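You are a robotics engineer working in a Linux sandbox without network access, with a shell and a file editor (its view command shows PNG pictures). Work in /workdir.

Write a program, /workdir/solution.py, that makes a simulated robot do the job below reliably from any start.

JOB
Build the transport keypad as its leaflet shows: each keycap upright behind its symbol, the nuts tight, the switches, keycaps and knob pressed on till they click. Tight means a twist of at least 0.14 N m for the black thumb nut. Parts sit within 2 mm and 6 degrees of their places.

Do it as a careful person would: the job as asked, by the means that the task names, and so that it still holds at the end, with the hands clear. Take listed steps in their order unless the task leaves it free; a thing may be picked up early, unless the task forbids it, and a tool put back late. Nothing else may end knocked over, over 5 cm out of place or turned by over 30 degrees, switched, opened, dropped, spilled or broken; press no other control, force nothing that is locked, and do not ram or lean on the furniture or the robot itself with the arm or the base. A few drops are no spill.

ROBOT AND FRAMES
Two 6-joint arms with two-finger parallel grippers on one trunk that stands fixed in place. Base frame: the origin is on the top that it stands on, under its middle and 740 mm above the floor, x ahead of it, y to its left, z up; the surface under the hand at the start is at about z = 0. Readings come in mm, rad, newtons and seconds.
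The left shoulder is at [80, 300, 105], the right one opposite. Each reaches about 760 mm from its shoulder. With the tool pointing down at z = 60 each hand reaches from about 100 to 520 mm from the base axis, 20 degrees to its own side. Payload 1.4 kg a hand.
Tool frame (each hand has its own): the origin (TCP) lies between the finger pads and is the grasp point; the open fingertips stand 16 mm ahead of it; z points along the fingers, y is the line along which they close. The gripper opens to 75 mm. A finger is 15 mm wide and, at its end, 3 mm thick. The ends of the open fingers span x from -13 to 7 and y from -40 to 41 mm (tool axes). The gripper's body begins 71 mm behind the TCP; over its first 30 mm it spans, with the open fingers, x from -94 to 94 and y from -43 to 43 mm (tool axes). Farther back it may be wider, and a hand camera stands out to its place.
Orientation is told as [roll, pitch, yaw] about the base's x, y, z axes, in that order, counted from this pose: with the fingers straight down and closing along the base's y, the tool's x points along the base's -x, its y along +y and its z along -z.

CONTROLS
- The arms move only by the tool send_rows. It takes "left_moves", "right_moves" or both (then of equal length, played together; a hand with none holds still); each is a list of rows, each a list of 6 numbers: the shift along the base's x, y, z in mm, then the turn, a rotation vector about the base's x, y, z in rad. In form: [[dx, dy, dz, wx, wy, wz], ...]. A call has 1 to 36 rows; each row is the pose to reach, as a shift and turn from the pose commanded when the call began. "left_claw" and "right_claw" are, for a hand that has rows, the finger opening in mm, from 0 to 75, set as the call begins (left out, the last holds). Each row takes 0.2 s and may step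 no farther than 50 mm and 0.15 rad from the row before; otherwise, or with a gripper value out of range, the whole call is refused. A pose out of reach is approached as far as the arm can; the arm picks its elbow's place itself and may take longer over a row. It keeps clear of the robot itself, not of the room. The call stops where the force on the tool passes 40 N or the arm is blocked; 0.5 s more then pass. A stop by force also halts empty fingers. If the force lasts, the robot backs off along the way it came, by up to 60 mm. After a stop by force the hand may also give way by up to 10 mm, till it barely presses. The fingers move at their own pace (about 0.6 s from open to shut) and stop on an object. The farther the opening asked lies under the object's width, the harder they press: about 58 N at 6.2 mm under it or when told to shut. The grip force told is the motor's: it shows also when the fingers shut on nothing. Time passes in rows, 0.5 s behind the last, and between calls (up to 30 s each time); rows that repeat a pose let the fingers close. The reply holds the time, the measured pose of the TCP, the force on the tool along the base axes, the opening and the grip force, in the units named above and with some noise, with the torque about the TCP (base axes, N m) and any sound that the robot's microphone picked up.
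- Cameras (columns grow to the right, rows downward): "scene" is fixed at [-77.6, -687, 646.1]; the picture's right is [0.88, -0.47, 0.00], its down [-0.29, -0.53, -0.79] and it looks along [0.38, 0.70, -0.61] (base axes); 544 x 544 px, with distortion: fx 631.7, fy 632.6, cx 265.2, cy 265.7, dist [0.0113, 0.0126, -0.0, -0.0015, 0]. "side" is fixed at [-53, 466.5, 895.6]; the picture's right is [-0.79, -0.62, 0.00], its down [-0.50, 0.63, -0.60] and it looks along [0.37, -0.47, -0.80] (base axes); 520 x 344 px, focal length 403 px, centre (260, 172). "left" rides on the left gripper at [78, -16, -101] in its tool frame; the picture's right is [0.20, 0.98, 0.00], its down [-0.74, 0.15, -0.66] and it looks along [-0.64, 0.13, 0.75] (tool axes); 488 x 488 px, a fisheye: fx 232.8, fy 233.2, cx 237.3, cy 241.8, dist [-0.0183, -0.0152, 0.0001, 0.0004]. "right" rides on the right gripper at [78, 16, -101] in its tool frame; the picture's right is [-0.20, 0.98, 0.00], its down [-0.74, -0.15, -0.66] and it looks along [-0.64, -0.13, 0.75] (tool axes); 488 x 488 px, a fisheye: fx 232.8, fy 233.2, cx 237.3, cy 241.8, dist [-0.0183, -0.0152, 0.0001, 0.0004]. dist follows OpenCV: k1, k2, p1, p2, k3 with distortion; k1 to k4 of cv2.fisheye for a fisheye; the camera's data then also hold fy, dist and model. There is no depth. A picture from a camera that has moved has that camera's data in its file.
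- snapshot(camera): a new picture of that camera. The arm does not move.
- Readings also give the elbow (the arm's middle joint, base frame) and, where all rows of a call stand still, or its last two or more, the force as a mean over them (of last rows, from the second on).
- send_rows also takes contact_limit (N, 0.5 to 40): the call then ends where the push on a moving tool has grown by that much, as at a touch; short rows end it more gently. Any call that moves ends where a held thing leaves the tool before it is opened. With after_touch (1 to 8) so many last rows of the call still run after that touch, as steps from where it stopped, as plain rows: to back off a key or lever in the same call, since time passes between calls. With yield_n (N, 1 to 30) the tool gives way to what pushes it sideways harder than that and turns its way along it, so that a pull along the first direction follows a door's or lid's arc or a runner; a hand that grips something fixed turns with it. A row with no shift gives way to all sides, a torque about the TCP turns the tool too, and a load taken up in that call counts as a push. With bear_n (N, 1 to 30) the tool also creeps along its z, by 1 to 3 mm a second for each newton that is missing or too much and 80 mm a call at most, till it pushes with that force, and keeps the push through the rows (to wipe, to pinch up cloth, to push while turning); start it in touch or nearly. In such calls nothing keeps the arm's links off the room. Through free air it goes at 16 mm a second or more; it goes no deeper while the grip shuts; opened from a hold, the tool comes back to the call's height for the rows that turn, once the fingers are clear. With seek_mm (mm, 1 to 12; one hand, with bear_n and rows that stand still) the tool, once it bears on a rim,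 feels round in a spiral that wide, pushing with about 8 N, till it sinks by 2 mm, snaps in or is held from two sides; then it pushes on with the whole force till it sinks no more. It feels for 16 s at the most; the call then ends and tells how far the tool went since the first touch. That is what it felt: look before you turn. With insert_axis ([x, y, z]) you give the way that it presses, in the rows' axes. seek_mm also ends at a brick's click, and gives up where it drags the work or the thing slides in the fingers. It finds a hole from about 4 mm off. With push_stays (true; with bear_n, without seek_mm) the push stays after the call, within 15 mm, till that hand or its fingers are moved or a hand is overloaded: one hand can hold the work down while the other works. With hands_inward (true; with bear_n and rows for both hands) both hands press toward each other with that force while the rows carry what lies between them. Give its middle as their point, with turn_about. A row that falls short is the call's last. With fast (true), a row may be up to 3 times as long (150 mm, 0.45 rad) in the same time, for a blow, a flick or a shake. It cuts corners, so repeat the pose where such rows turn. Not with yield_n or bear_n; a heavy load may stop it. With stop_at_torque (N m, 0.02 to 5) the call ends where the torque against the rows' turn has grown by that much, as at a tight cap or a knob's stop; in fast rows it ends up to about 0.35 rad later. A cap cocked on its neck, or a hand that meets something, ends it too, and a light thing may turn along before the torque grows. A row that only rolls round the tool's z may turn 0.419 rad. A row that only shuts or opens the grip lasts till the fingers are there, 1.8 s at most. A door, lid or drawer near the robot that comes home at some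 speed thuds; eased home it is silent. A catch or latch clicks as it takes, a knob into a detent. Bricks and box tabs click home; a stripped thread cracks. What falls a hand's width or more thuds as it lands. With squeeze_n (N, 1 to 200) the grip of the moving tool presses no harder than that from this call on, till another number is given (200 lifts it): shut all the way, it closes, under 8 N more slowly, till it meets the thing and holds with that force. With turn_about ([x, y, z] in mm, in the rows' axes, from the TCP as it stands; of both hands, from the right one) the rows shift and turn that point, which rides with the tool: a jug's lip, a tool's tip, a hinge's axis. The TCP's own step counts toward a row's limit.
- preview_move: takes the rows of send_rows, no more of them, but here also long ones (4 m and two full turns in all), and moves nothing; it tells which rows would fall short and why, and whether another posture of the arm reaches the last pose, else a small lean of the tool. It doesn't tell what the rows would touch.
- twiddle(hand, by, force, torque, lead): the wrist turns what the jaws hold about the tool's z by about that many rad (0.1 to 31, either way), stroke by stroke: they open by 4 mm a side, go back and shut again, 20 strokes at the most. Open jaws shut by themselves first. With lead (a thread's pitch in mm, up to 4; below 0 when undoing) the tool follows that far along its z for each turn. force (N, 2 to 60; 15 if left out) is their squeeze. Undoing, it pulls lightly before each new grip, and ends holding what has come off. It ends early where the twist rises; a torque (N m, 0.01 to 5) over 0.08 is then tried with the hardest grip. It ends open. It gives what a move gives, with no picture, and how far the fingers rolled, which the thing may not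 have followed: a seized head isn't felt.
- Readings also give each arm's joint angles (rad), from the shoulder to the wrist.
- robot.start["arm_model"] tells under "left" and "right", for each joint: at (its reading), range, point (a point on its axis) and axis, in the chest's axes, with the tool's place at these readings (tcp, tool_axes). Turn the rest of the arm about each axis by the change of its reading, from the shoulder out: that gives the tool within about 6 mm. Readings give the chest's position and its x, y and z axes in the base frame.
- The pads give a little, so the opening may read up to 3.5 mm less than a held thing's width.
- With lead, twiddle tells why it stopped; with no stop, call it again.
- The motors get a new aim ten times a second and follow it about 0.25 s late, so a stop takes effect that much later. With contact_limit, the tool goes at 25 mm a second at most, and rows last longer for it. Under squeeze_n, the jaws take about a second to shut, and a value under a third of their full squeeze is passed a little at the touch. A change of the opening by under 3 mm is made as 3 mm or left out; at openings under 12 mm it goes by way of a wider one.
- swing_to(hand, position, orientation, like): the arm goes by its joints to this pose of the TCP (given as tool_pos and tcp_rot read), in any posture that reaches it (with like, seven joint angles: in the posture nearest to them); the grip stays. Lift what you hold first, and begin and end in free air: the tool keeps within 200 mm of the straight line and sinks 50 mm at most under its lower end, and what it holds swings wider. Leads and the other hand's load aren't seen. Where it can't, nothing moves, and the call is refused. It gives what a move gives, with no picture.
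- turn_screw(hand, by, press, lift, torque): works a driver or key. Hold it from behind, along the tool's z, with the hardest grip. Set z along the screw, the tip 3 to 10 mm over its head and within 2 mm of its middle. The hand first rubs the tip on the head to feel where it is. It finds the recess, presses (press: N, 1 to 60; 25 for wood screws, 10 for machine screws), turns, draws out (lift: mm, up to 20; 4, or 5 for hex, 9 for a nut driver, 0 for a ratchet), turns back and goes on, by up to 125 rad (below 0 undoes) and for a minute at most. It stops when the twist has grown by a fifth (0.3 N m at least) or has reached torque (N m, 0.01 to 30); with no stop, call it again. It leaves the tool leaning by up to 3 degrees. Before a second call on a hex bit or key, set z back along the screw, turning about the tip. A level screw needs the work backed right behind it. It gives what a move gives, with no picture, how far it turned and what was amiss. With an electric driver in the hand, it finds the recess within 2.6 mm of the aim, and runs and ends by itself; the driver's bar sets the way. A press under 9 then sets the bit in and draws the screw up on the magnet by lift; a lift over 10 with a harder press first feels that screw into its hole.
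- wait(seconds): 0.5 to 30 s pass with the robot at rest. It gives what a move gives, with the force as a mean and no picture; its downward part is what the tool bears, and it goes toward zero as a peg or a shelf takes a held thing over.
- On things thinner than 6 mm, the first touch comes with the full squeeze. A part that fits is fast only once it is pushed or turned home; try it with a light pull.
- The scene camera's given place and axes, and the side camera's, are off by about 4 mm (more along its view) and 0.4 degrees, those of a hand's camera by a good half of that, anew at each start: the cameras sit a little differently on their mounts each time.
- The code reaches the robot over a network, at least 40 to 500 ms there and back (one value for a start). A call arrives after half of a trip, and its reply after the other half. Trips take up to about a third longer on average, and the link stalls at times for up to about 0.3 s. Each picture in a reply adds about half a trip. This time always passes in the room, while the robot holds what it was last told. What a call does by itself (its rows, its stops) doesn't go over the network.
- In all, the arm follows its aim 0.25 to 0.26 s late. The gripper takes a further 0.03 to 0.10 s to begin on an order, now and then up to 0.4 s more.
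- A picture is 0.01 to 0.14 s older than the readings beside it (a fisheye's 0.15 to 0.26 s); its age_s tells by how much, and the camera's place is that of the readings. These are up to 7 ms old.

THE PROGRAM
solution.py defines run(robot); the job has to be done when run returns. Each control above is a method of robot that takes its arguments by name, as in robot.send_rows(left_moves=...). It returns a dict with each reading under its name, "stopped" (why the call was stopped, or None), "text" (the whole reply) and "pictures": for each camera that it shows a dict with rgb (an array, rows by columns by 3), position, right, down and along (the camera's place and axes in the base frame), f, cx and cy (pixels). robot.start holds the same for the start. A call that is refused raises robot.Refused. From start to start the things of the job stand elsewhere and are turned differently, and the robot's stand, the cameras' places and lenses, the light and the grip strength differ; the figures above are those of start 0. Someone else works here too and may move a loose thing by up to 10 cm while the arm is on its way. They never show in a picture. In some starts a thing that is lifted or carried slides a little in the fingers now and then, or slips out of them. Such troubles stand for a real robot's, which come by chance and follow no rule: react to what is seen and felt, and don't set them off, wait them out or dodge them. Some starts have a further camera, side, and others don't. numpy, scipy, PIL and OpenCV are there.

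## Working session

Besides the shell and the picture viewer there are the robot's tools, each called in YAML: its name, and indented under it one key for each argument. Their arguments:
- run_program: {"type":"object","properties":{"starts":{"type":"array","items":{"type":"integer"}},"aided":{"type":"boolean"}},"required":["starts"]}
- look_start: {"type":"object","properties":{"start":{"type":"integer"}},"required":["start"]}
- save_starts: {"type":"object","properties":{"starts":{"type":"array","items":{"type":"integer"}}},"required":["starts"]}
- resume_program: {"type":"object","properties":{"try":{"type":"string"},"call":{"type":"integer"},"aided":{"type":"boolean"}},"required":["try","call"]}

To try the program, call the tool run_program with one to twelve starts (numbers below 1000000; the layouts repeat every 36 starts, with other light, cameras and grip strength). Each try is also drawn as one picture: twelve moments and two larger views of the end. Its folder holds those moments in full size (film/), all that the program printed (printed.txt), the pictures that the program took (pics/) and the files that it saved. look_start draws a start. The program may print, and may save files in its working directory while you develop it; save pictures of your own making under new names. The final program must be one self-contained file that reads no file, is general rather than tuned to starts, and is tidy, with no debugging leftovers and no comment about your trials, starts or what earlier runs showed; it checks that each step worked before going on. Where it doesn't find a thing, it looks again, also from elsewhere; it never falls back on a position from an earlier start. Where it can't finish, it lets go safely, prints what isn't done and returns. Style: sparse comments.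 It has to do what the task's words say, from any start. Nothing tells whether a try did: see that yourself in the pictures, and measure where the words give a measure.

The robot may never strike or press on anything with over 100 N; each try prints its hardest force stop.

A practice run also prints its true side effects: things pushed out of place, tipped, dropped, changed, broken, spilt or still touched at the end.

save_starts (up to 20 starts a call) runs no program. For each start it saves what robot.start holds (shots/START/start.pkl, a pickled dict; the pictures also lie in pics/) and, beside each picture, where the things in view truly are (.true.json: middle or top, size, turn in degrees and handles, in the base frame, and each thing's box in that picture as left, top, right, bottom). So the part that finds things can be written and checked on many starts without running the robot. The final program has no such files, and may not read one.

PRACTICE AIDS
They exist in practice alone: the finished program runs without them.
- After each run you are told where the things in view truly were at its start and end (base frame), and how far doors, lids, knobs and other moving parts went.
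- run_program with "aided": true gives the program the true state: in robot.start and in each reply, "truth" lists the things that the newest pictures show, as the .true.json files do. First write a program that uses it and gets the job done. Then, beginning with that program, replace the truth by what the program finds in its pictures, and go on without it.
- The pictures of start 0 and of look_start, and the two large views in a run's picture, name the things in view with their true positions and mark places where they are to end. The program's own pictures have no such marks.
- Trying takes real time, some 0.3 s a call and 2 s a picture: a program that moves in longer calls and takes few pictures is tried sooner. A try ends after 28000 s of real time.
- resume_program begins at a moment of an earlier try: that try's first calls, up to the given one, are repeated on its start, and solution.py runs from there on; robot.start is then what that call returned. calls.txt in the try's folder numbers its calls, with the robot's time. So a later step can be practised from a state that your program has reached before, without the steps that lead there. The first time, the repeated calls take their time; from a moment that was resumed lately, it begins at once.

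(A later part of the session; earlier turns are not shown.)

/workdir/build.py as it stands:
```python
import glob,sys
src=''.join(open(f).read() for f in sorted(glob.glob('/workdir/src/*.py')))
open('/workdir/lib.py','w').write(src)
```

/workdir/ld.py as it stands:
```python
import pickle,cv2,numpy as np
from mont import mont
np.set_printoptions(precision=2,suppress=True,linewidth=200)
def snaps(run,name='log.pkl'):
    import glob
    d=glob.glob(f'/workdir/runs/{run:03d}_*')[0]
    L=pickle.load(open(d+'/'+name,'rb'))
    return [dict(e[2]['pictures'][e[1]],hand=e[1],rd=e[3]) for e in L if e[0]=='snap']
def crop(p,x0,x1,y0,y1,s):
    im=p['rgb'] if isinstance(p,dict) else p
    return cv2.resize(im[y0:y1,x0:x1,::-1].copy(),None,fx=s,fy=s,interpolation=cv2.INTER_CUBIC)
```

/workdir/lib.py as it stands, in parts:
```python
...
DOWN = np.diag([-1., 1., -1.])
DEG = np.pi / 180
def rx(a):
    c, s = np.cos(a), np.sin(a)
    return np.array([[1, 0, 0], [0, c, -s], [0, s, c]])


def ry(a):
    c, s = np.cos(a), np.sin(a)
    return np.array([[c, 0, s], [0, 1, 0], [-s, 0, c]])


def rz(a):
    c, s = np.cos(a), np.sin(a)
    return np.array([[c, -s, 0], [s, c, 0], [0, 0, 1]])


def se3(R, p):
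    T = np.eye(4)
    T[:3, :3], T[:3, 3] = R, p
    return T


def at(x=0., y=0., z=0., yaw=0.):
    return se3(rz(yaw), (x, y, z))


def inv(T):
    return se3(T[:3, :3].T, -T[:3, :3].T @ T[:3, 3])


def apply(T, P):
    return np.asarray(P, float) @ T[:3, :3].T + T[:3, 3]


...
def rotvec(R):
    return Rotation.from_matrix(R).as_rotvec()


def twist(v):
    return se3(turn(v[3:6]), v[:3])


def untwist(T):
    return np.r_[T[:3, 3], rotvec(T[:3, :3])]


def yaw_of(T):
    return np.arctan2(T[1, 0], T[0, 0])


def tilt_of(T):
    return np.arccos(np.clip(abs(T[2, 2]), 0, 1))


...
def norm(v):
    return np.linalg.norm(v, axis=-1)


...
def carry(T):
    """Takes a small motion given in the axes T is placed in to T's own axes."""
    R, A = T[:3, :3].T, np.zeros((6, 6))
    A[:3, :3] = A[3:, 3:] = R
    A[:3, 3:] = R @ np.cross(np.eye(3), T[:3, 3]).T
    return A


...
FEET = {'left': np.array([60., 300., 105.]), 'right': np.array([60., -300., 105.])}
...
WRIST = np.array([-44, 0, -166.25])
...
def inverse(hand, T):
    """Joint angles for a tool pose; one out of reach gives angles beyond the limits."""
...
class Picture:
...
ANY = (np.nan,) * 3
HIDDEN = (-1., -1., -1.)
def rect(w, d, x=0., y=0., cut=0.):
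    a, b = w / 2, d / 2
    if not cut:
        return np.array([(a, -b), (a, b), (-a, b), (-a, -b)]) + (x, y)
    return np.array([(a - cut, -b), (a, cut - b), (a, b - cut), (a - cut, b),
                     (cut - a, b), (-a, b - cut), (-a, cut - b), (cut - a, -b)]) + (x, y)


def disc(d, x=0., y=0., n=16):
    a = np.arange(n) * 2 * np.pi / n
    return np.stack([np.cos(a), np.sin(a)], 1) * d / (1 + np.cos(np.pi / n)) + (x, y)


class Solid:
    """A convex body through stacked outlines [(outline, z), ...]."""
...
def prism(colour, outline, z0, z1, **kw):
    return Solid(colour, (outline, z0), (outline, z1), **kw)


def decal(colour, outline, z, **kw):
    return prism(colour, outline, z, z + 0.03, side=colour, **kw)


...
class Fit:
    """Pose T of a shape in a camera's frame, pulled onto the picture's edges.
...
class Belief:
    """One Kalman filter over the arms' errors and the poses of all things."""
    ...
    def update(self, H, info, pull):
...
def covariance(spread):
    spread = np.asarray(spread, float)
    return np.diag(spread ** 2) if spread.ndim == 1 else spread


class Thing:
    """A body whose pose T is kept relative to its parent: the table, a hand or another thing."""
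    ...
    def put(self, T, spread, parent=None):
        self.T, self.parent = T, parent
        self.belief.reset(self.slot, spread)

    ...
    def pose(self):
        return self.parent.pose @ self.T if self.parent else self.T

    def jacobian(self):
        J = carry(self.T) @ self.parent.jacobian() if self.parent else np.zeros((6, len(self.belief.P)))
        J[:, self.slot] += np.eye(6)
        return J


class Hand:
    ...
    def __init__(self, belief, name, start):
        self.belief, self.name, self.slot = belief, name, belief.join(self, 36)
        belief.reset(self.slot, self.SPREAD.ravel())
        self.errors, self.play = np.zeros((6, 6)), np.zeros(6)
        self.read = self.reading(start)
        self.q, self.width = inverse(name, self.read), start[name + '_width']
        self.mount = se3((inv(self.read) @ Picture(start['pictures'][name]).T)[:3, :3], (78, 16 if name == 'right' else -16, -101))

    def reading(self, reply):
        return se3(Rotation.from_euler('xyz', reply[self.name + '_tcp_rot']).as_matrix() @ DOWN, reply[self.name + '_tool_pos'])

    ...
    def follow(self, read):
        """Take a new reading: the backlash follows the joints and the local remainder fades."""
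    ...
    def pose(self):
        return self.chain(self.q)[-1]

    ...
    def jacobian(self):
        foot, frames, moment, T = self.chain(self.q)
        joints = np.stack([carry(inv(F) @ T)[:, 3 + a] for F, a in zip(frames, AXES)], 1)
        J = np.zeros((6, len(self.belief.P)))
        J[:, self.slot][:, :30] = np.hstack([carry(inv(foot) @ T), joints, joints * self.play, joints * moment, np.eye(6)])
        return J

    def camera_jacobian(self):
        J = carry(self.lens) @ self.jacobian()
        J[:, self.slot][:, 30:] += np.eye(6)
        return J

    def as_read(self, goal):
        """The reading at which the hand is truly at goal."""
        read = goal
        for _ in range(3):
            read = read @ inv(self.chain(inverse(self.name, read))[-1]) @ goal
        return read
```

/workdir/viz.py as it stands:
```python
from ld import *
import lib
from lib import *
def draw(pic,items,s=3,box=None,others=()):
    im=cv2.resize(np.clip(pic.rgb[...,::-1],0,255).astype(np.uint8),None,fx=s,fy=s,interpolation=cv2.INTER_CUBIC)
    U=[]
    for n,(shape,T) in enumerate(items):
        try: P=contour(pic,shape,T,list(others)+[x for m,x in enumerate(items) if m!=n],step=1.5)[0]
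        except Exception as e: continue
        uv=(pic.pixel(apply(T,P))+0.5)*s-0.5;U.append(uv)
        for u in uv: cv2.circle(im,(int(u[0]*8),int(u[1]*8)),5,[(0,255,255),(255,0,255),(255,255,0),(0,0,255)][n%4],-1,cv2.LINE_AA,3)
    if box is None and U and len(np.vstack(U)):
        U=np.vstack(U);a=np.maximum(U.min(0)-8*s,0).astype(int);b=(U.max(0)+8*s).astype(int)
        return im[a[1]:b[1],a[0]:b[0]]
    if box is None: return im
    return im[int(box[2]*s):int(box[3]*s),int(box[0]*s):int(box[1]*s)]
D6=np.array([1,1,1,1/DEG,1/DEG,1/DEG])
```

View /workdir/v/a.png

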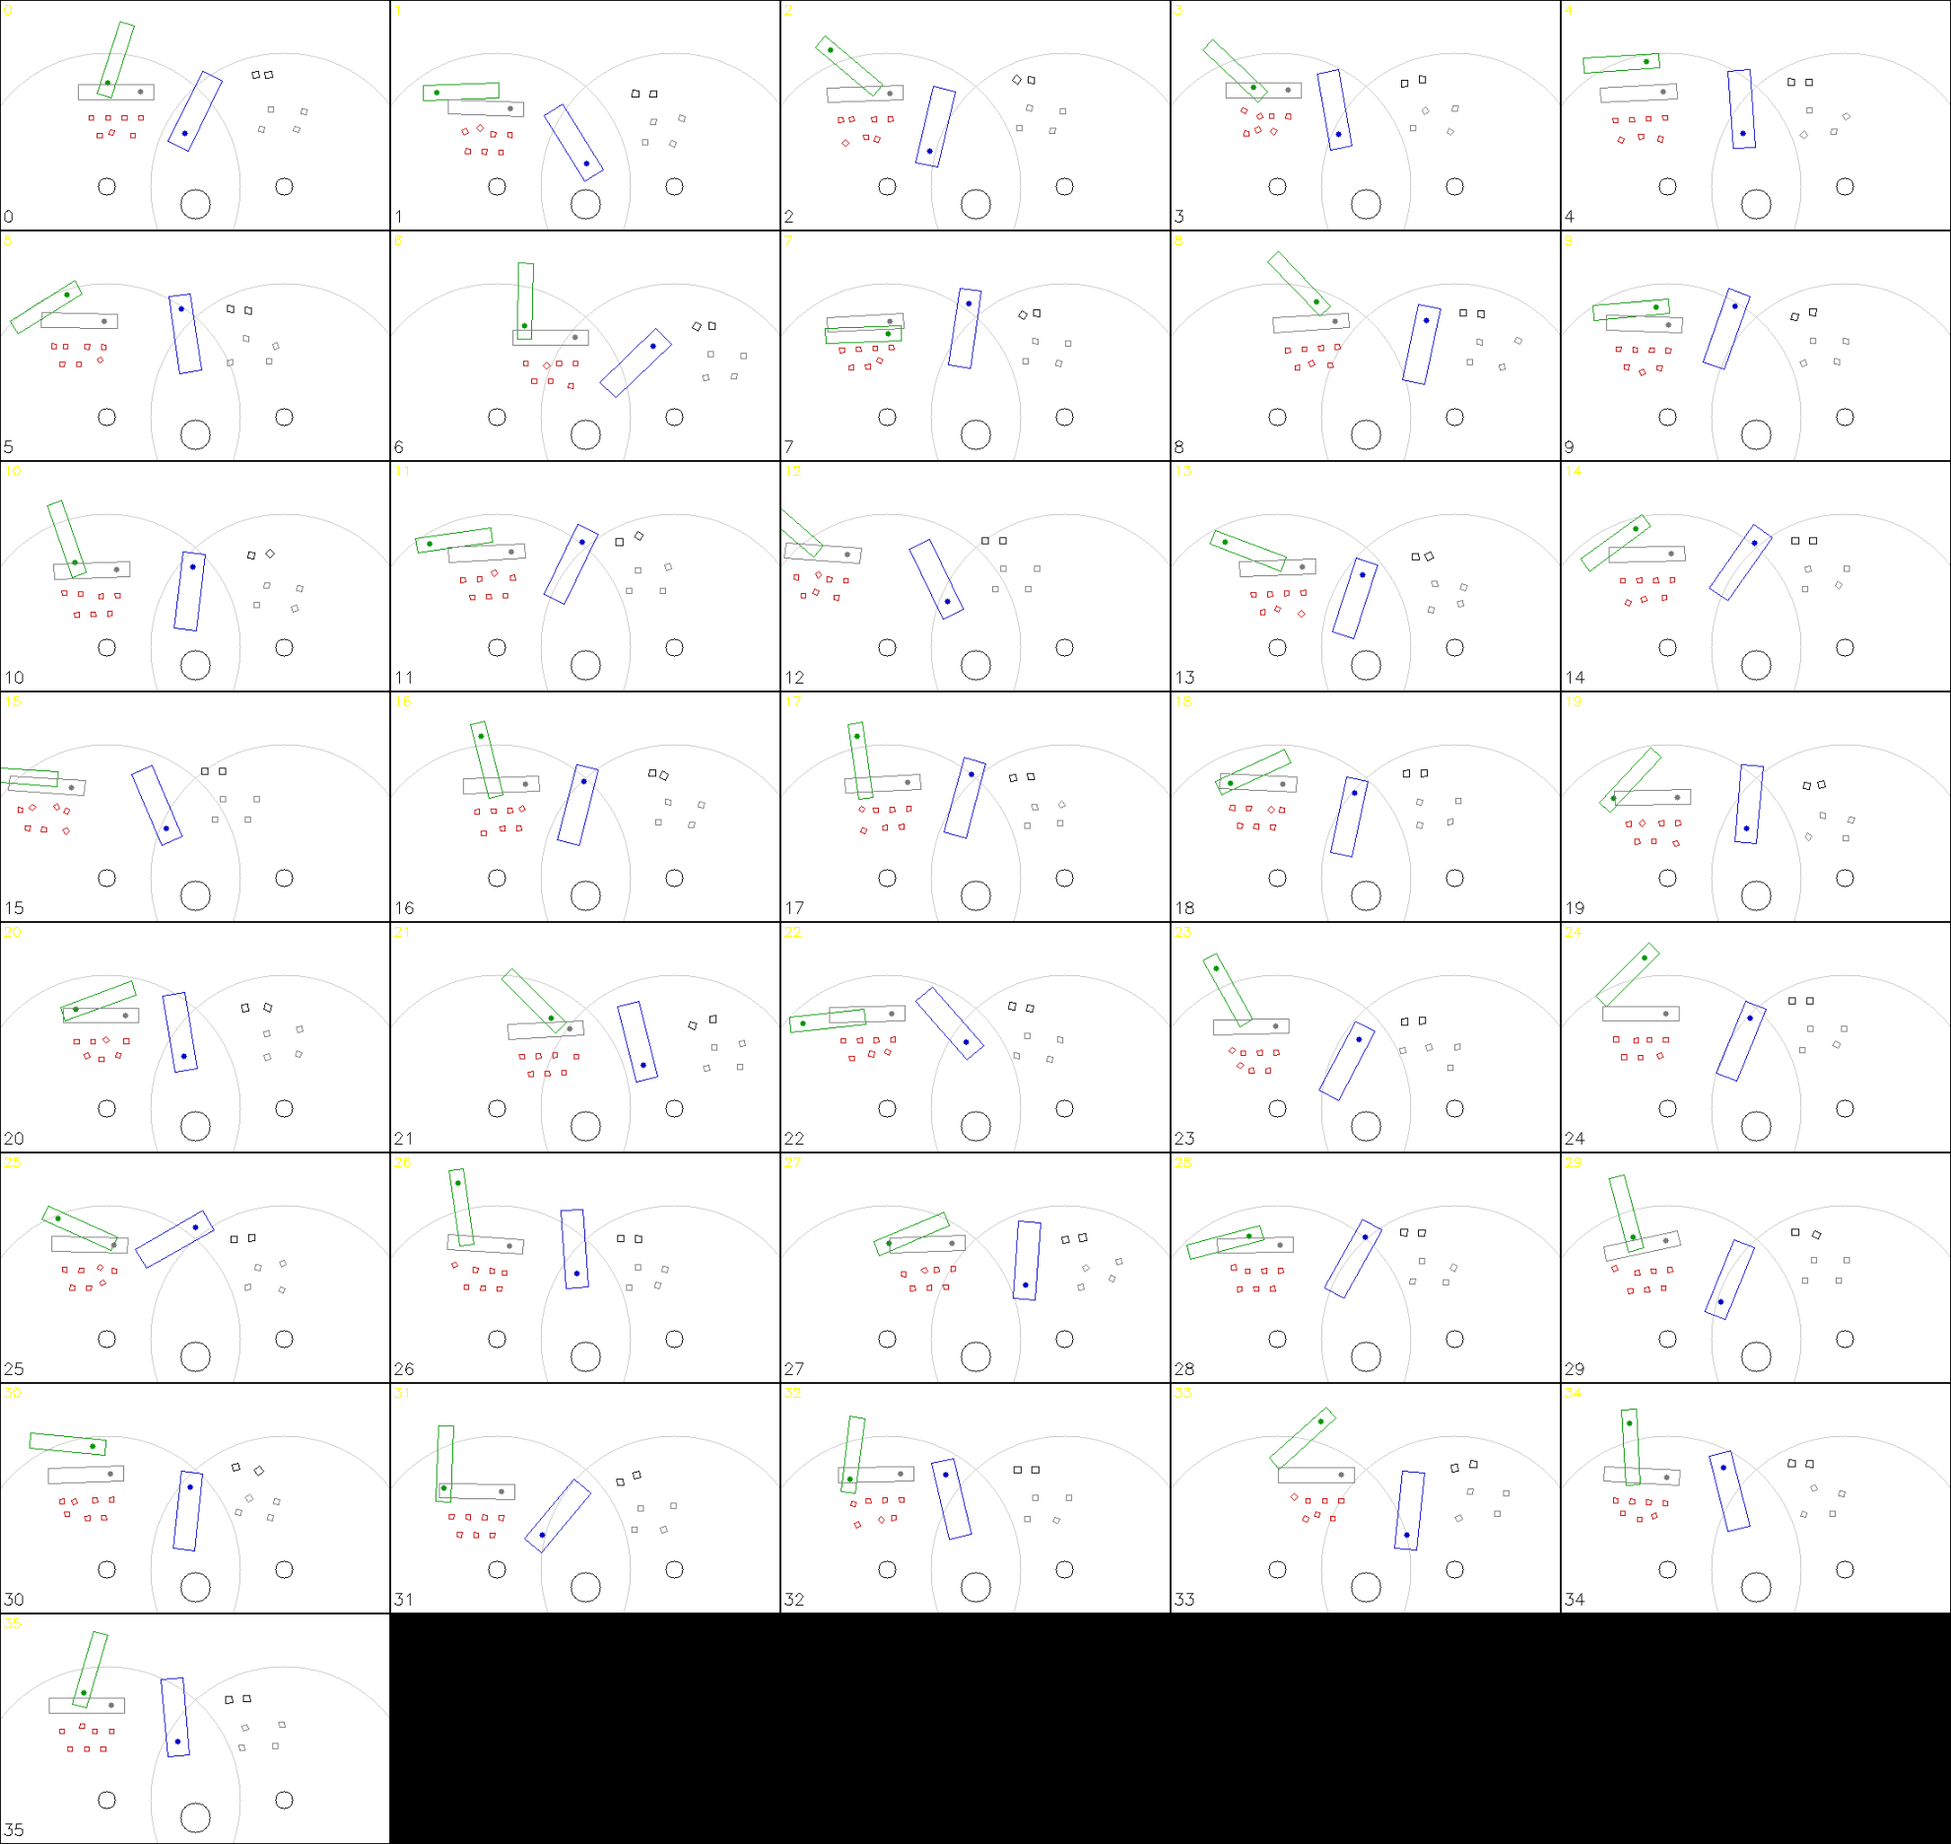

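```bash
cd /workdir && cat > src/d_parts.py <<'E'

# ---------------------------------------------------------------- the parts

BLACK, TABLE, WOOD = (32, 30, 28), (130, 122, 115), (190, 140, 80)
BRASS, INK, CHALK, RED = (140, 95, 25), (45, 40, 36), (230, 215, 195), (180, 48, 40)
TIP = 14.1
KEYS = [-87 + 23 * i for i in range(7)]
STUDS, ENCODER = (-115, 115), 83
BOSS_TOP, BOARD, SPACER, PLATE = 17.5, 1.6, 3.5, 1.5


def arrow(back, tip, half=4.4):
    return np.array([(back, half), (back, -half), (tip, 0)])[::1 if tip > back else -1]


CAPS = {'grey': ((125, 117, 108), INK, [rect(1.8, 8.3, -3.6), arrow(4.4, -2.4, 4.2)]),
        'blue': ((48, 85, 145), CHALK, [arrow(5.3, 0.1), arrow(0, -5.3)]),
        'green': ((55, 132, 62), CHALK, [arrow(-3.6, 5.1)]),
        'white': ((215, 200, 180), INK, [rect(8, 8)]),
        'red': ((170, 45, 36), CHALK, [disc(9.1)]),
        'yellow': ((200, 150, 35), INK, [arrow(-5.3, -0.1), arrow(0, 5.3)]),
        'purple': ((108, 48, 122), CHALK, [rect(3.1, 8.5, -2.4), rect(3.1, 8.5, 2.4)])}


def fingers(width, grow=0.):
    """The gripper in tool axes; grown, it only hides what lies behind it."""
    colour = HIDDEN if grow else (45, 40, 36)
    shape = [prism(HIDDEN, rect(110, 200, -41), -120, -51, weight=0)]
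    for side in (1, -1):
        rings = []
        for x0, x1, y0, y1, z in ((-5.3, 6.6, -0.35, 2.35, TIP), (-28.3, 6.7, 0.3, 6.9, -12.4), (-62, 7.2, 3, 24.6, -56.4)):
            o = rect(x1 - x0 + 2 * grow, y1 - y0 + 2 * grow, (x0 + x1) / 2, (y0 + y1 + width) / 2)
            rings.append((o if side > 0 else (o * (1, -1))[::-1], z + grow))
        shape += [Solid(colour, rings[1], rings[0]), Solid(colour, rings[2], rings[1])]
    return shape


def base_shape():
    wide, narrow = rect(260.5, 74, cut=1.6), rect(257.3, 70.8, cut=1.6)
    shape = [Solid((40, 62, 95), (narrow, 0), (wide, 1.6), (wide, 8.4), (narrow, 10))]
    shape += [prism(BLACK, rect(8, 36, x), 10, 17) for x in (-60, 0, 60)]
    for x in STUDS:
        shape += [prism(BRASS, disc(18, x), 10, BOSS_TOP, side=(25, 22, 12), crease=True),
                  Solid(ANY, (disc(4.4, x, n=8), BOSS_TOP), (disc(4.4, x, n=8), 37), (disc(2, x, n=8), 40), weight=0.3)]
    return shape + [decal(cap[0], rect(16, 8.6, x, -30.2), 10) for x, cap in zip(KEYS, CAPS.values())]


def board_shape():
    shape = [prism((40, 90, 50), rect(256, 50), -BOARD, 0)]
    shape += [prism(BRASS, disc(6.5, x, y, 8), 0, SPACER, side=(22, 24, 10), crease=True)
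              for x in (-115, -52.5, 16.5, 115) for y in (-14, 14)]
    shape += [decal(ANY, disc(6, x, n=12), 0) for x in STUDS] + [decal((25, 35, 28), disc(3.2, x, n=8), 0) for x in KEYS]
    return shape + [prism((120, 115, 110), rect(12, 12, ENCODER), 0, 2.8, side=(20, 30, 20), crease=True),
                    prism(ANY, disc(6, ENCODER, n=8), 2.8, 17, weight=0.3)]


def plate_shape():
    holes = [rect(14, 14, x) for x in KEYS] + [disc(5.5, x, n=12) for x in STUDS] + [disc(8, ENCODER, n=12)]
    return [prism((150, 150, 150), rect(256, 50), -PLATE, 0)] + [decal((55, 52, 35), hole, 0) for hole in holes]


def tray_shape(rails):
    return [prism(WOOD, rect(300, 260), 0, 8)] + [prism(WOOD, rect(138, 8, 74, y), 8, 18, crease=True, weight=0.3) for y in rails]


def nut_shape():
    return [prism(BLACK, disc(15), 0, 4), prism(BLACK, disc(21.4), 4, 13), decal((8, 8, 8), disc(5.4, n=8), 13)]


def switch_shape():
    return [prism(BLACK, rect(14, 14), 0, 5), prism(BLACK, rect(15.8, 15.8), 5, 5.6),
            Solid((205, 200, 190), (rect(15.5, 15.5), 5.6), (rect(13.8, 13.8), 10), crease=True),
            prism(RED, rect(6.1, 6.1), 10, 11), prism(RED, rect(4, 1.2), 11, 14.6), prism(RED, rect(1.2, 4), 11, 14.6)]


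def cap_shape(colour, ink, symbol):
    return [Solid(colour, (rect(18, 18, cut=0.5), 0), (rect(14.8, 14.8, cut=0.5), 10), crease=True)] + [decal(ink, o, 10) for o in symbol]


def knob_shape():
    return [prism((175, 165, 155), disc(29.5, n=24), 0, 18, side=ANY, crease=True)]

E
cat > src/f_arm.py <<'E'

# ---------------------------------------------------------------- moving an arm

def stance(hand, T):
    """A tool pose as swing, reach and height of the wrist, and the wrist's three angles."""
    C, q = apply(T, WRIST) - FEET[hand], inverse(hand, T)
    return np.array([q[0], np.hypot(C[0], C[1]), C[2], q[1] + q[2] + q[3] - np.pi, q[4], q[5]])


def from_stance(hand, s):
    R = rz(s[0]) @ ry(s[3]) @ rx(s[4]) @ rz(s[5]) @ DOWN
    return se3(R, FEET[hand] + rz(s[0]) @ (s[1], 0, s[2]) - R @ WRIST)


def sweep(hand, start, end, step=32.):
    """Poses that lead round the arm's foot from start to end."""
    a, b = stance(hand, start), stance(hand, end)
    fine = [from_stance(hand, a + (b - a) * t) for t in np.linspace(0, 1, 9)]
    moves = np.array([untwist(inv(A) @ B) for A, B in zip(fine, fine[1:])])
    n = int(8 * max(norm(moves[:, :3]).max() / step, norm(moves[:, 3:]).max() / 0.13) + 0.999)
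    marks = np.r_[(np.arange(n) + 0.5) / n, 1] if n > 1 else [1]
    return [from_stance(hand, a + (b - a) * t) for t in marks]


class Arm(Hand):
    def __init__(self, robot, belief, name):
        super().__init__(belief, name, robot.start)
        self.robot, self.aim, self.reply = robot, self.read, robot.start

    def take(self, reply):
        self.reply, self.width = reply, reply[self.name + '_width']
        self.follow(self.reading(reply))
        return reply

    def send(self, path, claw=None, **options):
        """Run poses given as readings. The robot counts from its own aim, which is tracked here."""
        for k in range(0, len(path), 36):
            part = path[k:k + 36]
            rows = [np.r_[T[:3, 3] - self.aim[:3, 3], rotvec(T[:3, :3] @ self.aim[:3, :3].T)].tolist() for T in part]
            if claw is not None:
                options[self.name + '_claw'] = float(claw)
            reply = self.take(self.robot.send_rows(**{self.name + '_moves': rows}, **options))
            for T in part:
                self.aim = T
            if reply['stopped'] or 'out of reach' in reply['text'] or 'bear_n' in options:
                self.aim = self.read
                break
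        return reply

    def move(self, *goals, step=32., hold=1, trim=0.5, **options):
        """Go through true poses."""
        self.aim = self.aim @ twist(trim * untwist(inv(self.aim) @ self.read))
        path = [self.aim]
        for goal in goals:
            path += sweep(self.name, path[-1], self.as_read(goal), step)
        return self.send(path[1:] + path[-1:] * hold, **options)

    def stay(self, rows=2, **options):
        return self.send([self.aim] * rows, **options)

    def picture(self):
        return Picture(self.robot.snapshot(camera=self.name)['pictures'][self.name])

E
cat > src/g_see.py <<'E'

# ---------------------------------------------------------------- measuring

FLOOR = (.12, .12, .12, .002, .002, .002)


class View:
    """One picture of a hand's camera, against which things are measured."""

    def __init__(self, arm, things, pic=None):
        self.arm, self.things, self.pic = arm, things, pic or arm.picture()

    @property
    def camera(self):
        return self.arm.pose @ self.arm.lens

    def scene(self, *without):
        to_camera = inv(self.camera)
        return [(fingers(self.arm.width, 1.2), inv(self.arm.lens))] + [
            (t.shape, to_camera @ t.pose) for t in self.things if t.T is not None and t not in without]

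    def accept(self, H, fit):
        blunt = np.linalg.inv(np.eye(6) + fit.info @ covariance(FLOOR))
        self.arm.belief.update(H, blunt @ fit.info, blunt @ fit.pull)

    def fit_fingers(self):
        Z, P = inv(self.arm.lens), self.arm.belief.P
        H = np.zeros((6, len(P)))
        H[:, self.arm.slot][:, 30:] = -carry(Z)
        fit = Fit(self.pic, fingers(self.arm.width), Z, H @ P @ H.T + covariance(FLOOR), ground=(150, 130, 100), reach=(8, 4, 2))
        if fit.score > 0.5:
            self.accept(H, fit)
        return fit

    def fit(self, thing):
        Z = inv(self.camera) @ thing.pose
        H = thing.jacobian() - carry(Z) @ self.arm.camera_jacobian()
        S = H @ self.arm.belief.P @ H.T + covariance(FLOOR)
        others, (sx, sy) = self.scene(thing), np.sqrt(np.diag(S)[:2])
        if max(sx, sy) < 3.5:
            return H, Fit(self.pic, thing.shape, Z, S, others, TABLE, (6, 3, 2) if max(sx, sy) > 1 else (4, 2, 2))
        fits = [Fit(self.pic, thing.shape, Z, S, others, TABLE, (12, 7, 4, 2), Z @ at(i * sx, j * sy))
                for i in (-1, 0, 1) for j in (-1, 0, 1)]
        return H, max(fits, key=lambda f: f.count)

    def see(self, thing, least=0.5):
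        H, fit = self.fit(thing)
        good = fit.score > least and fit.count > 12
        if good:
            self.accept(H, fit)
        return good

E
cat > rig.py <<'E'
# development harness: logging, overlays, checkpoints
import sys,os,pickle,time;sys.path.insert(0,'/workdir')
import lib
from lib import *
from viz import draw,D6
np.set_printoptions(precision=2,suppress=True,linewidth=220)
class Tap:
    def __init__(s,robot): s.r=robot;s.start=robot.start;s.n=0;s.Refused=robot.Refused;s.log=[('start',{},robot.start)];s.f=open('out.txt','w');s.t=0
    def __getattr__(s,k):
        def call(**kw):
            r=getattr(s.r,k)(**kw);s.n+=1;s.log.append((k,kw,r));s.t=r.get('time',s.t);return r
        return call
    def say(s,*a): print('[%d t%.0f]'%(s.n,s.t),*a,file=s.f,flush=True)
TAP=None
def say(*a): TAP.say(*a)
def extra(r): return [l for l in r['text'].split('\n') if not l.startswith(('left_','right_','time','chest','right joints','left joints'))]
def tap(robot):
    global TAP
    TAP=Tap(robot);os.makedirs('ov',exist_ok=True)
    take=Arm.take
    def take2(s,r):
        take(s,r);P=s.pose;k,kw,_=TAP.log[-1]
        o={a:b for a,b in kw.items() if 'moves' not in a};n=len(kw.get(s.name+'_moves',[]))
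        say(s.name[0],k[:4],n,o or '',P[:3,3],'yaw%.1f tilt%.1f'%(yaw_of(P@se3(DOWN,(0,0,0)))/DEG,tilt_of(P)/DEG),'F',np.array(r.get(s.name+'_mean force',r[s.name+'_force'])),'w',s.width,r[s.name+'_grip_force'],*extra(r));return r
    Arm.take=take2
    fit=View.fit
    def fit2(s,th):
        t0=time.process_time();H,f=fit(s,th);Z=inv(s.camera)@th.pose
        say('  fit',th.kind,'%.2f %d'%(f.score,f.count),untwist(inv(Z)@f.T)*D6,'sd',np.sqrt(np.diag(H@s.arm.belief.P@H.T))[:3],'%.2fs'%(time.process_time()-t0))
        if not hasattr(s,'drawn'): s.drawn=[];VIEWS.append(s);s.n=TAP.n;s.state=dict(q=s.arm.q.copy(),play=s.arm.play.copy(),width=s.arm.width,name=s.arm.name,lens=s.arm.lens,C=s.camera)
        s.drawn.append((th.kind,f.T,f.score,f.count));s.all=[(t.kind,inv(s.camera)@t.pose) for t in s.things if t.T is not None]
        return H,f
    View.fit=fit2
    return TAP
VIEWS=[]
def finish():
    pickle.dump([dict(n=v.n,pic=dict(v.pic.__dict__,rgb=v.pic.rgb.astype(np.uint8),ids=None),drawn=v.drawn,all=v.all,**v.state) for v in VIEWS],open('views.pkl','wb'))
    pickle.dump([(k,kw,{a:b for a,b in r.items() if a!='pictures' or k=='start'}) for k,kw,r in TAP.log],open('calls.pkl','wb'))
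def save(name,state):
    arms=[m for m in state['belief'].members if isinstance(m,Arm)]
    for a in arms: a.robot=None
    pickle.dump(state,open(name+'.pkl','wb'));say('CHECKPOINT',name)
    for a in arms: a.robot=TAP
def load(path):
    st=pickle.load(open(path,'rb'))
    for a in st['belief'].members:
        if isinstance(a,Arm): a.robot=TAP
    return st
def down(x,y,z,yaw=0.): return se3(rz(yaw)@DOWN,(x,y,z))
def up(T,d): return at(z=d)@T
E
cat > solution.py <<'E'
import sys; sys.path.insert(0,'/workdir')
from rig import *
def run(robot):
  robot=tap(robot)
  try:
    b=Belief();L,R=Arm(robot,b,'left'),Arm(robot,b,'right');th=[]
    def mk(kind,shape,T,sp): t=Thing(b,kind,shape);t.put(T,sp);th.append(t);return t
    flat=(3,3,.1,.001,.001,.03)
    base=mk('base',base_shape(),at(314,-1,0,154*DEG),flat)
    tray=mk('tray',tray_shape(()),at(335,-285,0,-4*DEG),flat)
    rack=mk('rack',tray_shape((-65,65)),at(341,267,0,0),flat)
    plate=mk('plate',plate_shape(),at(379,267,19.5,-90*DEG),(3,3,.2,.002,.002,.03))
    board=mk('board',board_shape(),se3(rz(162*DEG)@ry(-5*DEG),(488,269,13)),(4,4,4,.05,.05,.03))
    for a in(L,R): say('fingers',View(a,th,Picture(robot.start['pictures'][a.name])).fit_fingers().score)
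    def look(a,*ts):
        v=View(a,th);return [v.see(t) for t in ts]
    for T in (down(400,290,100),down(450,280,70),down(400,260,70,1.4),down(330,250,90,-.6)):
        L.move(T,hold=2);look(L,plate,board,rack)
    for T in (down(330,60,90,-.6),down(290,-10,70,-2.)):
        L.move(T,hold=2);look(L,base)
    L.move(down(300,300,120))
    for T,ts in ((down(350,-280,120),[tray]),(down(330,-60,110,.3),[base]),(down(290,40,70,1.5),[base]),(down(330,0,60,-.45),[base])):
        R.move(T,hold=2);look(R,*ts)
    # touch the base's top with shut fingers
    G=lambda x,y,z,yaw: base.pose@down(x,y,z,yaw)
    R.move(G(-30,0,10+TIP+15,np.pi),claw=0,hold=3);look(R,base)
    for i in range(8):
        R.move(G(-30,0,10+TIP+6-2*i,np.pi),trim=0,hold=2);say('tip above top',(inv(base.pose)@R.pose)[:3,3]-(0,0,10+TIP),'aim',R.aim[:3,3]-R.read[:3,3])
    look(R,base)
    R.move(G(-30,0,10+TIP+15,np.pi),trim=0)
    R.move(G(-30,0,10+TIP-10,np.pi),contact_limit=4,step=3);say('tip above top',(inv(base.pose)@R.pose)[:3,3]-(0,0,10+TIP))
    R.stay(3);say('tip above top',(inv(base.pose)@R.pose)[:3,3]-(0,0,10+TIP))
    R.move(G(-30,0,10+TIP+8,np.pi));R.stay(8,bear_n=5);say('tip above top',(inv(base.pose)@R.pose)[:3,3]-(0,0,10+TIP));R.stay(3)
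    R.stay(8,bear_n=20);say('tip above top',(inv(base.pose)@R.pose)[:3,3]-(0,0,10+TIP));look(R,base);R.stay(3)
    # grip the middle rib
    R.move(G(0,0,10+TIP+25,np.pi),claw=55,hold=2);look(R,base)
    R.move(G(0,0,10+TIP+1.5,np.pi),hold=2,step=10);R.move(G(0,0,10+TIP+1.5,np.pi));look(R,base)
    R.stay(5,claw=0)
    base.put(inv(R.pose)@base.pose,(1,1,1,.02,.02,.03),R);look(R,base)
    R.move(up(R.pose,20),step=10,hold=2);look(R,base)
    goal=at(245,-10,0,180*DEG)
    R.move(up(goal,20)@inv(base.T),step=15,hold=2);look(R,base)
    R.move(up(goal,-3)@inv(base.T),step=5,hold=2);look(R,base)
    R.stay(4,claw=55);P=base.pose;base.put(at(P[0,3],P[1,3],0,yaw_of(P)),flat)
    R.move(up(R.pose,50),hold=2);look(R,base);say('base',untwist(base.pose)*D6)
    R.move(down(300,-300,120))
    save('c1',dict(belief=b,L=L,R=R,th=th))
  finally: finish()
E
python build.py; python -c "import rig"
```

```text
(no output)
```

run_program:
  starts: [0]

```text
start 0: the program ran to its end; ended at 81 s after 58 calls; force stops 0; side effects: none; picture: runs/007_start0/film.png
truly, at the start (base frame, mm): keypad base middle [314.0, -1.0, 20.0], turned 154.0 degrees; circuit board middle [488.0, 269.0, 21.0], turned 162.0 degrees; switch plate middle [379.0, 267.0, 19.0], turned -90.0 degrees; black thumb nut middle [437.0, -205.0, 15.0], turned 101.0 degrees; black thumb nut middle [436.0, -249.0, 15.0], turned 99.0 degrees; key switch middle [291.0, 351.0, 16.0], turned -90.0 degrees; key switch middle [291.0, 295.0, 16.0], turned -90.0 degrees; key switch middle [291.0, 239.0, 16.0], turned -90.0 degrees; key switch middle [291.0, 183.0, 16.0], turned -90.0 degrees; key switch middle [231.0, 323.0, 16.0], turned -90.0 degrees; key switch middle [242.0, 282.0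, 16.0], turned 165.0 degrees; key switch middle [231.0, 211.0, 16.0], turned -90.0 degrees; grey keycap middle [252.0, -225.0, 13.0], turned -94.0 degrees; blue keycap middle [320.0, -257.0, 13.0], turned -94.0 degrees; green keycap middle [252.0, -343.0, 13.0], turned -21.0 degrees; white keycap middle [312.0, -369.0, 13.0], turned -94.0 degrees
truly, at the end (base frame, mm): keypad base middle [263.0, 9.0, 20.0], turned 151.0 degrees; circuit board middle [488.0, 269.0, 21.0], turned 162.0 degrees; switch plate middle [379.0, 267.0, 19.0], turned -90.0 degrees; black thumb nut middle [437.0, -205.0, 15.0], turned 101.0 degrees; black thumb nut middle [436.0, -249.0, 15.0], turned 99.0 degrees; key switch middle [291.0, 351.0, 16.0], turned -90.0 degrees; key switch middle [291.0, 295.0, 16.0], turned -90.0 degrees; key switch middle [231.0, 323.0, 16.0], turned -90.0 degrees; key switch middle [242.0, 282.0, 16.0], turned 165.0 degrees; grey keycap middle [252.0, -225.0, 13.0], turned -94.0 degrees; blue keycap middle [320.0, -257.0, 13.0], turned -94.0 degrees; green keycap middle [252.0, -343.0, 13.0], turned -21.0 degrees; white keycap middle [312.0, -369.0, 13.0], turned -94.0 degrees; red keycap middle [343.0, -199.0, 13.0], turned -34.0 degrees; yellow keycap middle [248.0, -280.0, 13.0], turned -94.0 degrees; purple keycap middle [316.0, -313.0, 13.0], turned -94.0 degrees
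```

```bash
cd /workdir && cut -c1-260 runs/007*/out.txt
```

```text
[0 t0] fingers 0.946139923397087
[0 t0] fingers 0.93921940049333
[1 t1] l send 3  [399.9 289.9  99.3] yaw-0.2 tilt0.4 F [2.38 0.03 0.41] w 74.9 0.1
[2 t1]   fit plate 0.90 342 [-3.49 -2.06 -0.5  -0.2   1.96 -2.49] sd [12.95 14.92 13.7 ] 0.56s
[2 t1]   fit board 0.79 206 [-0.44  1.18 -1.94  2.33 -0.67 -1.09] sd [4.86 5.6  4.08] 0.52s
[2 t1]   fit rack 0.55 127 [ 5.03  1.91  3.85 -0.59  0.8  -1.11] sd [3.74 3.96 0.43] 0.53s
[3 t5] l send 5  [451.21 279.9   71.6 ] yaw0.0 tilt0.6 F [-3.2   0.42 -0.84] w 74.9 0.0
[4 t5]   fit plate 0.84 410 [0.72 0.19 1.08 0.18 0.29 0.05] sd [1.13 2.59 2.17] 0.05s
[4 t5]   fit board 0.77 283 [ 0.46  0.19  0.79  0.32 -0.19 -0.08] sd [0.33 0.34 0.59] 0.05s
[4 t5]   fit rack 0.57 136 [-0.2   0.56  0.75 -0.23 -0.63  0.12] sd [0.41 0.35 0.27] 0.05s
[5 t8] l send 14  [398.64 259.17  69.33] yaw80.2 tilt0.3 F [ 2.76 -0.19  0.56] w 74.9 0.0
[6 t8]   fit plate 0.84 295 [ 0.56 -0.56 -1.27 -0.33  0.15  0.08] sd [2.08 0.85 0.65] 0.04s
[6 t8]   fit board 0.77 315 [ 0.44 -0.4   1.15 -0.39  0.3   0.21] sd [0.21 0.31 0.57] 0.04s
[6 t8]   fit rack 0.43 119 [ 0.62 -1.01  0.78 -0.08  0.13  0.79] sd [0.22 0.29 0.25] 0.05s
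[7 t13] l send 19  [331.96 249.63  89.82] yaw-33.6 tilt0.3 F [ 0.78 -0.1   0.12] w 74.9 0.0
[8 t13]   fit plate 0.54 172 [ 1.33  2.16  1.77  0.25  0.11 -0.07] sd [1.1  1.4  1.22] 0.04s
[8 t13]   fit board 0.84 92 [-0.22 -0.16  0.1   0.01 -0.14  0.01] sd [0.28 0.4  0.45] 0.04s
[8 t13]   fit rack 0.73 208 [-2.07 -0.81  2.77 -0.33  0.31  0.45] sd [0.3  0.31 0.35] 0.05s
[9 t16] l send 10  [330.02  61.31  89.65] yaw-34.6 tilt0.1 F [-2.76  2.61 -1.35] w 74.9 0.1
[10 t16]   fit base 0.79 415 [-0.38  0.24  0.69  0.21 -0.17 -0.17] sd [3.81 3.73 2.16] 0.57s
[11 t20] l send 14  [287.72  -7.92  71.96] yaw-114.3 tilt0.4 F [0.02 0.2  0.15] w 74.9 0.0
[12 t20]   fit base 0.85 576 [-2.11  0.08  2.51 -0.02  0.44  0.19] sd [1.12 0.97 0.95] 0.06s
[13 t24] l send 18  [303.9  298.49 119.05] yaw-0.6 tilt0.6 F [ 1.2 -0.6  1.9] w 74.9 0.0
[14 t26] r send 5  [ 351.  -281.   119.4] yaw0.0 tilt0.6 F [ 2.8  -0.19  1.05] w 74.9 0.0
[15 t26]   fit tray 0.99 199 [-0.44  2.5   5.79  0.88  0.25 -2.72] sd [16.56 12.86 12.13] 0.24s
[16 t29] r send 11  [329.46 -59.68 112.31] yaw17.3 tilt0.5 F [-0.13 -0.37 -0.31] w 74.9 0.1
[17 t29]   fit base 0.93 471 [ 3.7  -3.05 -0.39 -0.16 -0.75 -1.08] sd [4.97 4.52 5.  ] 0.55s
[18 t33] r send 13  [290.74  40.67  71.86] yaw85.5 tilt0.3 F [-0.49 -1.17 -0.02] w 74.9 0.0
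[19 t33]   fit base 0.96 639 [ 1.75 -0.42  1.6  -0.33 -0.19  0.12] sd [1.37 1.83 1.56] 0.04s
[20 t38] r send 18  [328.1   -0.74  53.35] yaw-25.2 tilt0.8 F [0.46 0.98 0.11] w 74.9 0.1
[21 t38]   fit base 0.86 522 [-1.4   2.18 -2.3   0.2  -0.28 -0.34] sd [2.39 1.59 1.3 ] 0.05s
[22 t39] r send 4 {'right_claw': 0.0} [341.73 -14.16  38.91] yaw-26.3 tilt0.2 F [1.38 1.4  0.57] w 0.0 40.0
[23 t39]   fit base 0.90 482 [ 0.37 -0.28 -0.17  0.05 -0.05  0.03] sd [0.3  0.4  0.48] 0.04s
[24 t41] r send 3  [341.66 -15.01  32.19] yaw-26.3 tilt0.2 F [0.87 0.43 0.97] w 0.0 39.9
[24 t41] tip above top [-30.32  -0.3    8.14] aim [-0.32 -0.23 -2.29]
[25 t42] r send 3  [341.77 -14.64  30.47] yaw-26.3 tilt0.3 F [0.79 0.74 0.65] w 0.0 39.6
[25 t42] tip above top [-30.26  -0.68   6.42] aim [-0.42 -0.54 -2.36]
[26 t43] r send 3  [342.43 -14.3   29.82] yaw-26.3 tilt0.4 F [0.19 0.01 1.05] w 0.0 39.7
[26 t43] tip above top [-30.71  -1.27   5.77] aim [-0.94 -1.   -3.75]
[27 t44] r send 3  [341.7  -14.99  27.36] yaw-26.3 tilt0.4 F [0.26 0.25 0.73] w 0.0 39.6
[27 t44] tip above top [-30.36  -0.33   3.31] aim [-0.6 -0.  -3.5]
[28 t46] r send 3  [341.93 -14.71  25.93] yaw-26.3 tilt0.5 F [0.99 0.71 0.6 ] w 0.0 39.9
[28 t46] tip above top [-30.44  -0.69   1.88] aim [-0.68 -0.33 -3.74]
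[29 t47] r send 3  [341.96 -14.73  25.75] yaw-26.3 tilt0.5 F [0.65 0.61 3.27] w 0.0 40.2
[29 t47] tip above top [-30.47  -0.68   1.7 ] aim [-0.8  -0.21 -5.72]
[30 t48] r send 3  [341.88 -14.44  25.68] yaw-26.3 tilt0.5 F [1.82 0.95 4.54] w 0.0 39.9
[30 t48] tip above top [-30.28  -0.9    1.62] aim [-0.63 -0.55 -7.64]
[31 t49] r send 3  [342.03 -14.67  25.58] yaw-26.3 tilt0.5 F [1.43 0.82 5.06] w 0.0 40.1
[31 t49] tip above top [-30.51  -0.76   1.53] aim [-0.75 -0.4  -9.59]
[32 t49]   fit base 0.86 476 [-0.    0.19 -0.34 -0.05  0.01 -0.08] sd [0.35 0.31 0.29] 0.04s
[33 t50] r send 2  [339.81 -16.14  35.38] yaw-26.2 tilt0.5 F [-1.  -1.2 -1.2] w 0.0 39.5
[34 t51] r send 10 {'contact_limit': 4} [340.75 -15.62  34.65] yaw-26.2 tilt0.2 F [1.3 0.6 1.2] w 0.0 40.5 stopped in row 3 (right hand): the force on the tool changed by as much as was asked; the commanded pose now lies on the row's line, as far along as the 
[34 t51] tip above top [-29.69   0.62  10.6 ]
[35 t53] r send 3  [340.7  -15.56  34.58] yaw-26.2 tilt0.2 F [-0.54 -0.39 -0.07] w 0.0 39.6
[35 t53] tip above top [-29.62   0.59  10.53]
[36 t54] r send 2  [342.15 -14.17  34.03] yaw-25.8 tilt0.4 F [ 1.2  0.4 -0.3] w 0.0 39.8
[37 t56] r send 8 {'bear_n': 5} [342.82 -13.73  25.25] yaw-25.7 tilt1.0 F [0.94 0.25 3.39] w 0.0 40.3
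[37 t56] tip above top [-30.73  -1.98   1.19]
[38 t57] r send 3  [342.49 -13.74  25.19] yaw-25.7 tilt0.9 F [ 0.22 -0.05  4.27] w 0.0 40.2
[39 t59] r send 8 {'bear_n': 20} [341.43 -12.81  23.92] yaw-25.6 tilt1.7 F [ 2.48 -0.42 15.4 ] w 0.0 39.8
[39 t59] tip above top [-29.08  -2.2   -0.14]
[40 t59]   fit base 0.86 477 [ 1.95 -0.43 -1.96  0.08 -0.05  0.21] sd [0.33 0.34 0.41] 0.04s
[41 t61] r send 3  [342.29 -14.01  25.71] yaw-25.8 tilt1.9 F [ 1.7  -0.4  15.15] w 0.0 40.3
[42 t62] r send 5 {'right_claw': 55.0} [327.68   5.2   28.33] yaw-26.5 tilt3.3 F [2.18 0.15 3.54] w 54.9 0.1
[43 t62]   fit base 0.80 449 [ 1.08  1.62  0.99 -0.01 -0.33  0.03] sd [0.73 0.41 0.33] 0.04s
[44 t64] r send 5  [329.24   6.16  27.2 ] yaw-26.2 tilt4.0 F [ 3.73  0.55 10.03] w 54.9 0.1
[45 t65] r send 2  [328.62   6.04  27.36] yaw-26.1 tilt3.8 F [ 4.9  1.3 10.2] w 54.9 0.1
[46 t65]   fit base 0.80 451 [ 1.68  1.06 -0.24  0.17 -0.18  0.23] sd [0.32 0.53 0.27] 0.06s
[47 t67] r send 5 {'right_claw': 0.0} [323.85  -3.84  25.21] yaw-26.1 tilt1.7 F [ 3.6  -0.92  9.98] w 0.0 42.8
[48 t67]   fit base 0.87 457 [ 2.21 -1.02 -0.88 -0.24 -0.08  0.08] sd [1.01 1.01 1.03] 0.05s
[49 t69] r send 6  [322.39  -6.36  28.63] yaw-26.6 tilt1.8 F [ 0.13 -2.85  0.57] w 0.0 42.8
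[50 t69]   fit base 0.84 449 [ 0.05 -2.25 -1.52 -0.29  0.15  0.24] sd [0.12 0.12 0.14] 0.06s
[51 t72] r send 8  [266.94 -15.22  31.75] yaw-1.4 tilt5.8 F [6.26 0.21 1.1 ] w 0.0 42.7
[52 t72]   fit base 0.06 30 [ 0.02  0.08 -0.03  0.01  0.    0.06] sd [0.09 0.09 0.1 ] 0.05s
[53 t74] r send 7  [265.35 -15.31  30.2 ] yaw-0.8 tilt5.4 F [ 6.33 -2.5   8.63] w 0.0 42.9
[54 t74]   fit base 0.05 26 [-0.06  0.    0.06 -0.   -0.01 -0.01] sd [0.09 0.09 0.1 ] 0.06s
[55 t76] r send 4 {'right_claw': 55.0} [262.43 -36.4   32.6 ] yaw-0.1 tilt7.4 F [ 6.49 -6.15  9.16] w 53.9 0.1
[56 t78] r send 5  [239.15 -29.94  67.61] yaw0.1 tilt6.2 F [-0.35 -1.47 -1.11] w 54.6 0.1
[57 t78]   fit base 0.04 21 [ 0.36  0.14  0.46 -0.04  0.15 -0.9 ] sd [3.3  3.29 0.8 ] 0.06s
[57 t78] base [ 253.52  -39.27    0.     -0.     -0.   -179.49]
[58 t81] r send 12  [ 284.65 -293.24  114.9 ] yaw0.6 tilt3.4 F [ 1.4  0.9 -0.4] w 54.6 0.0
[58 t81] CHECKPOINT c1
```

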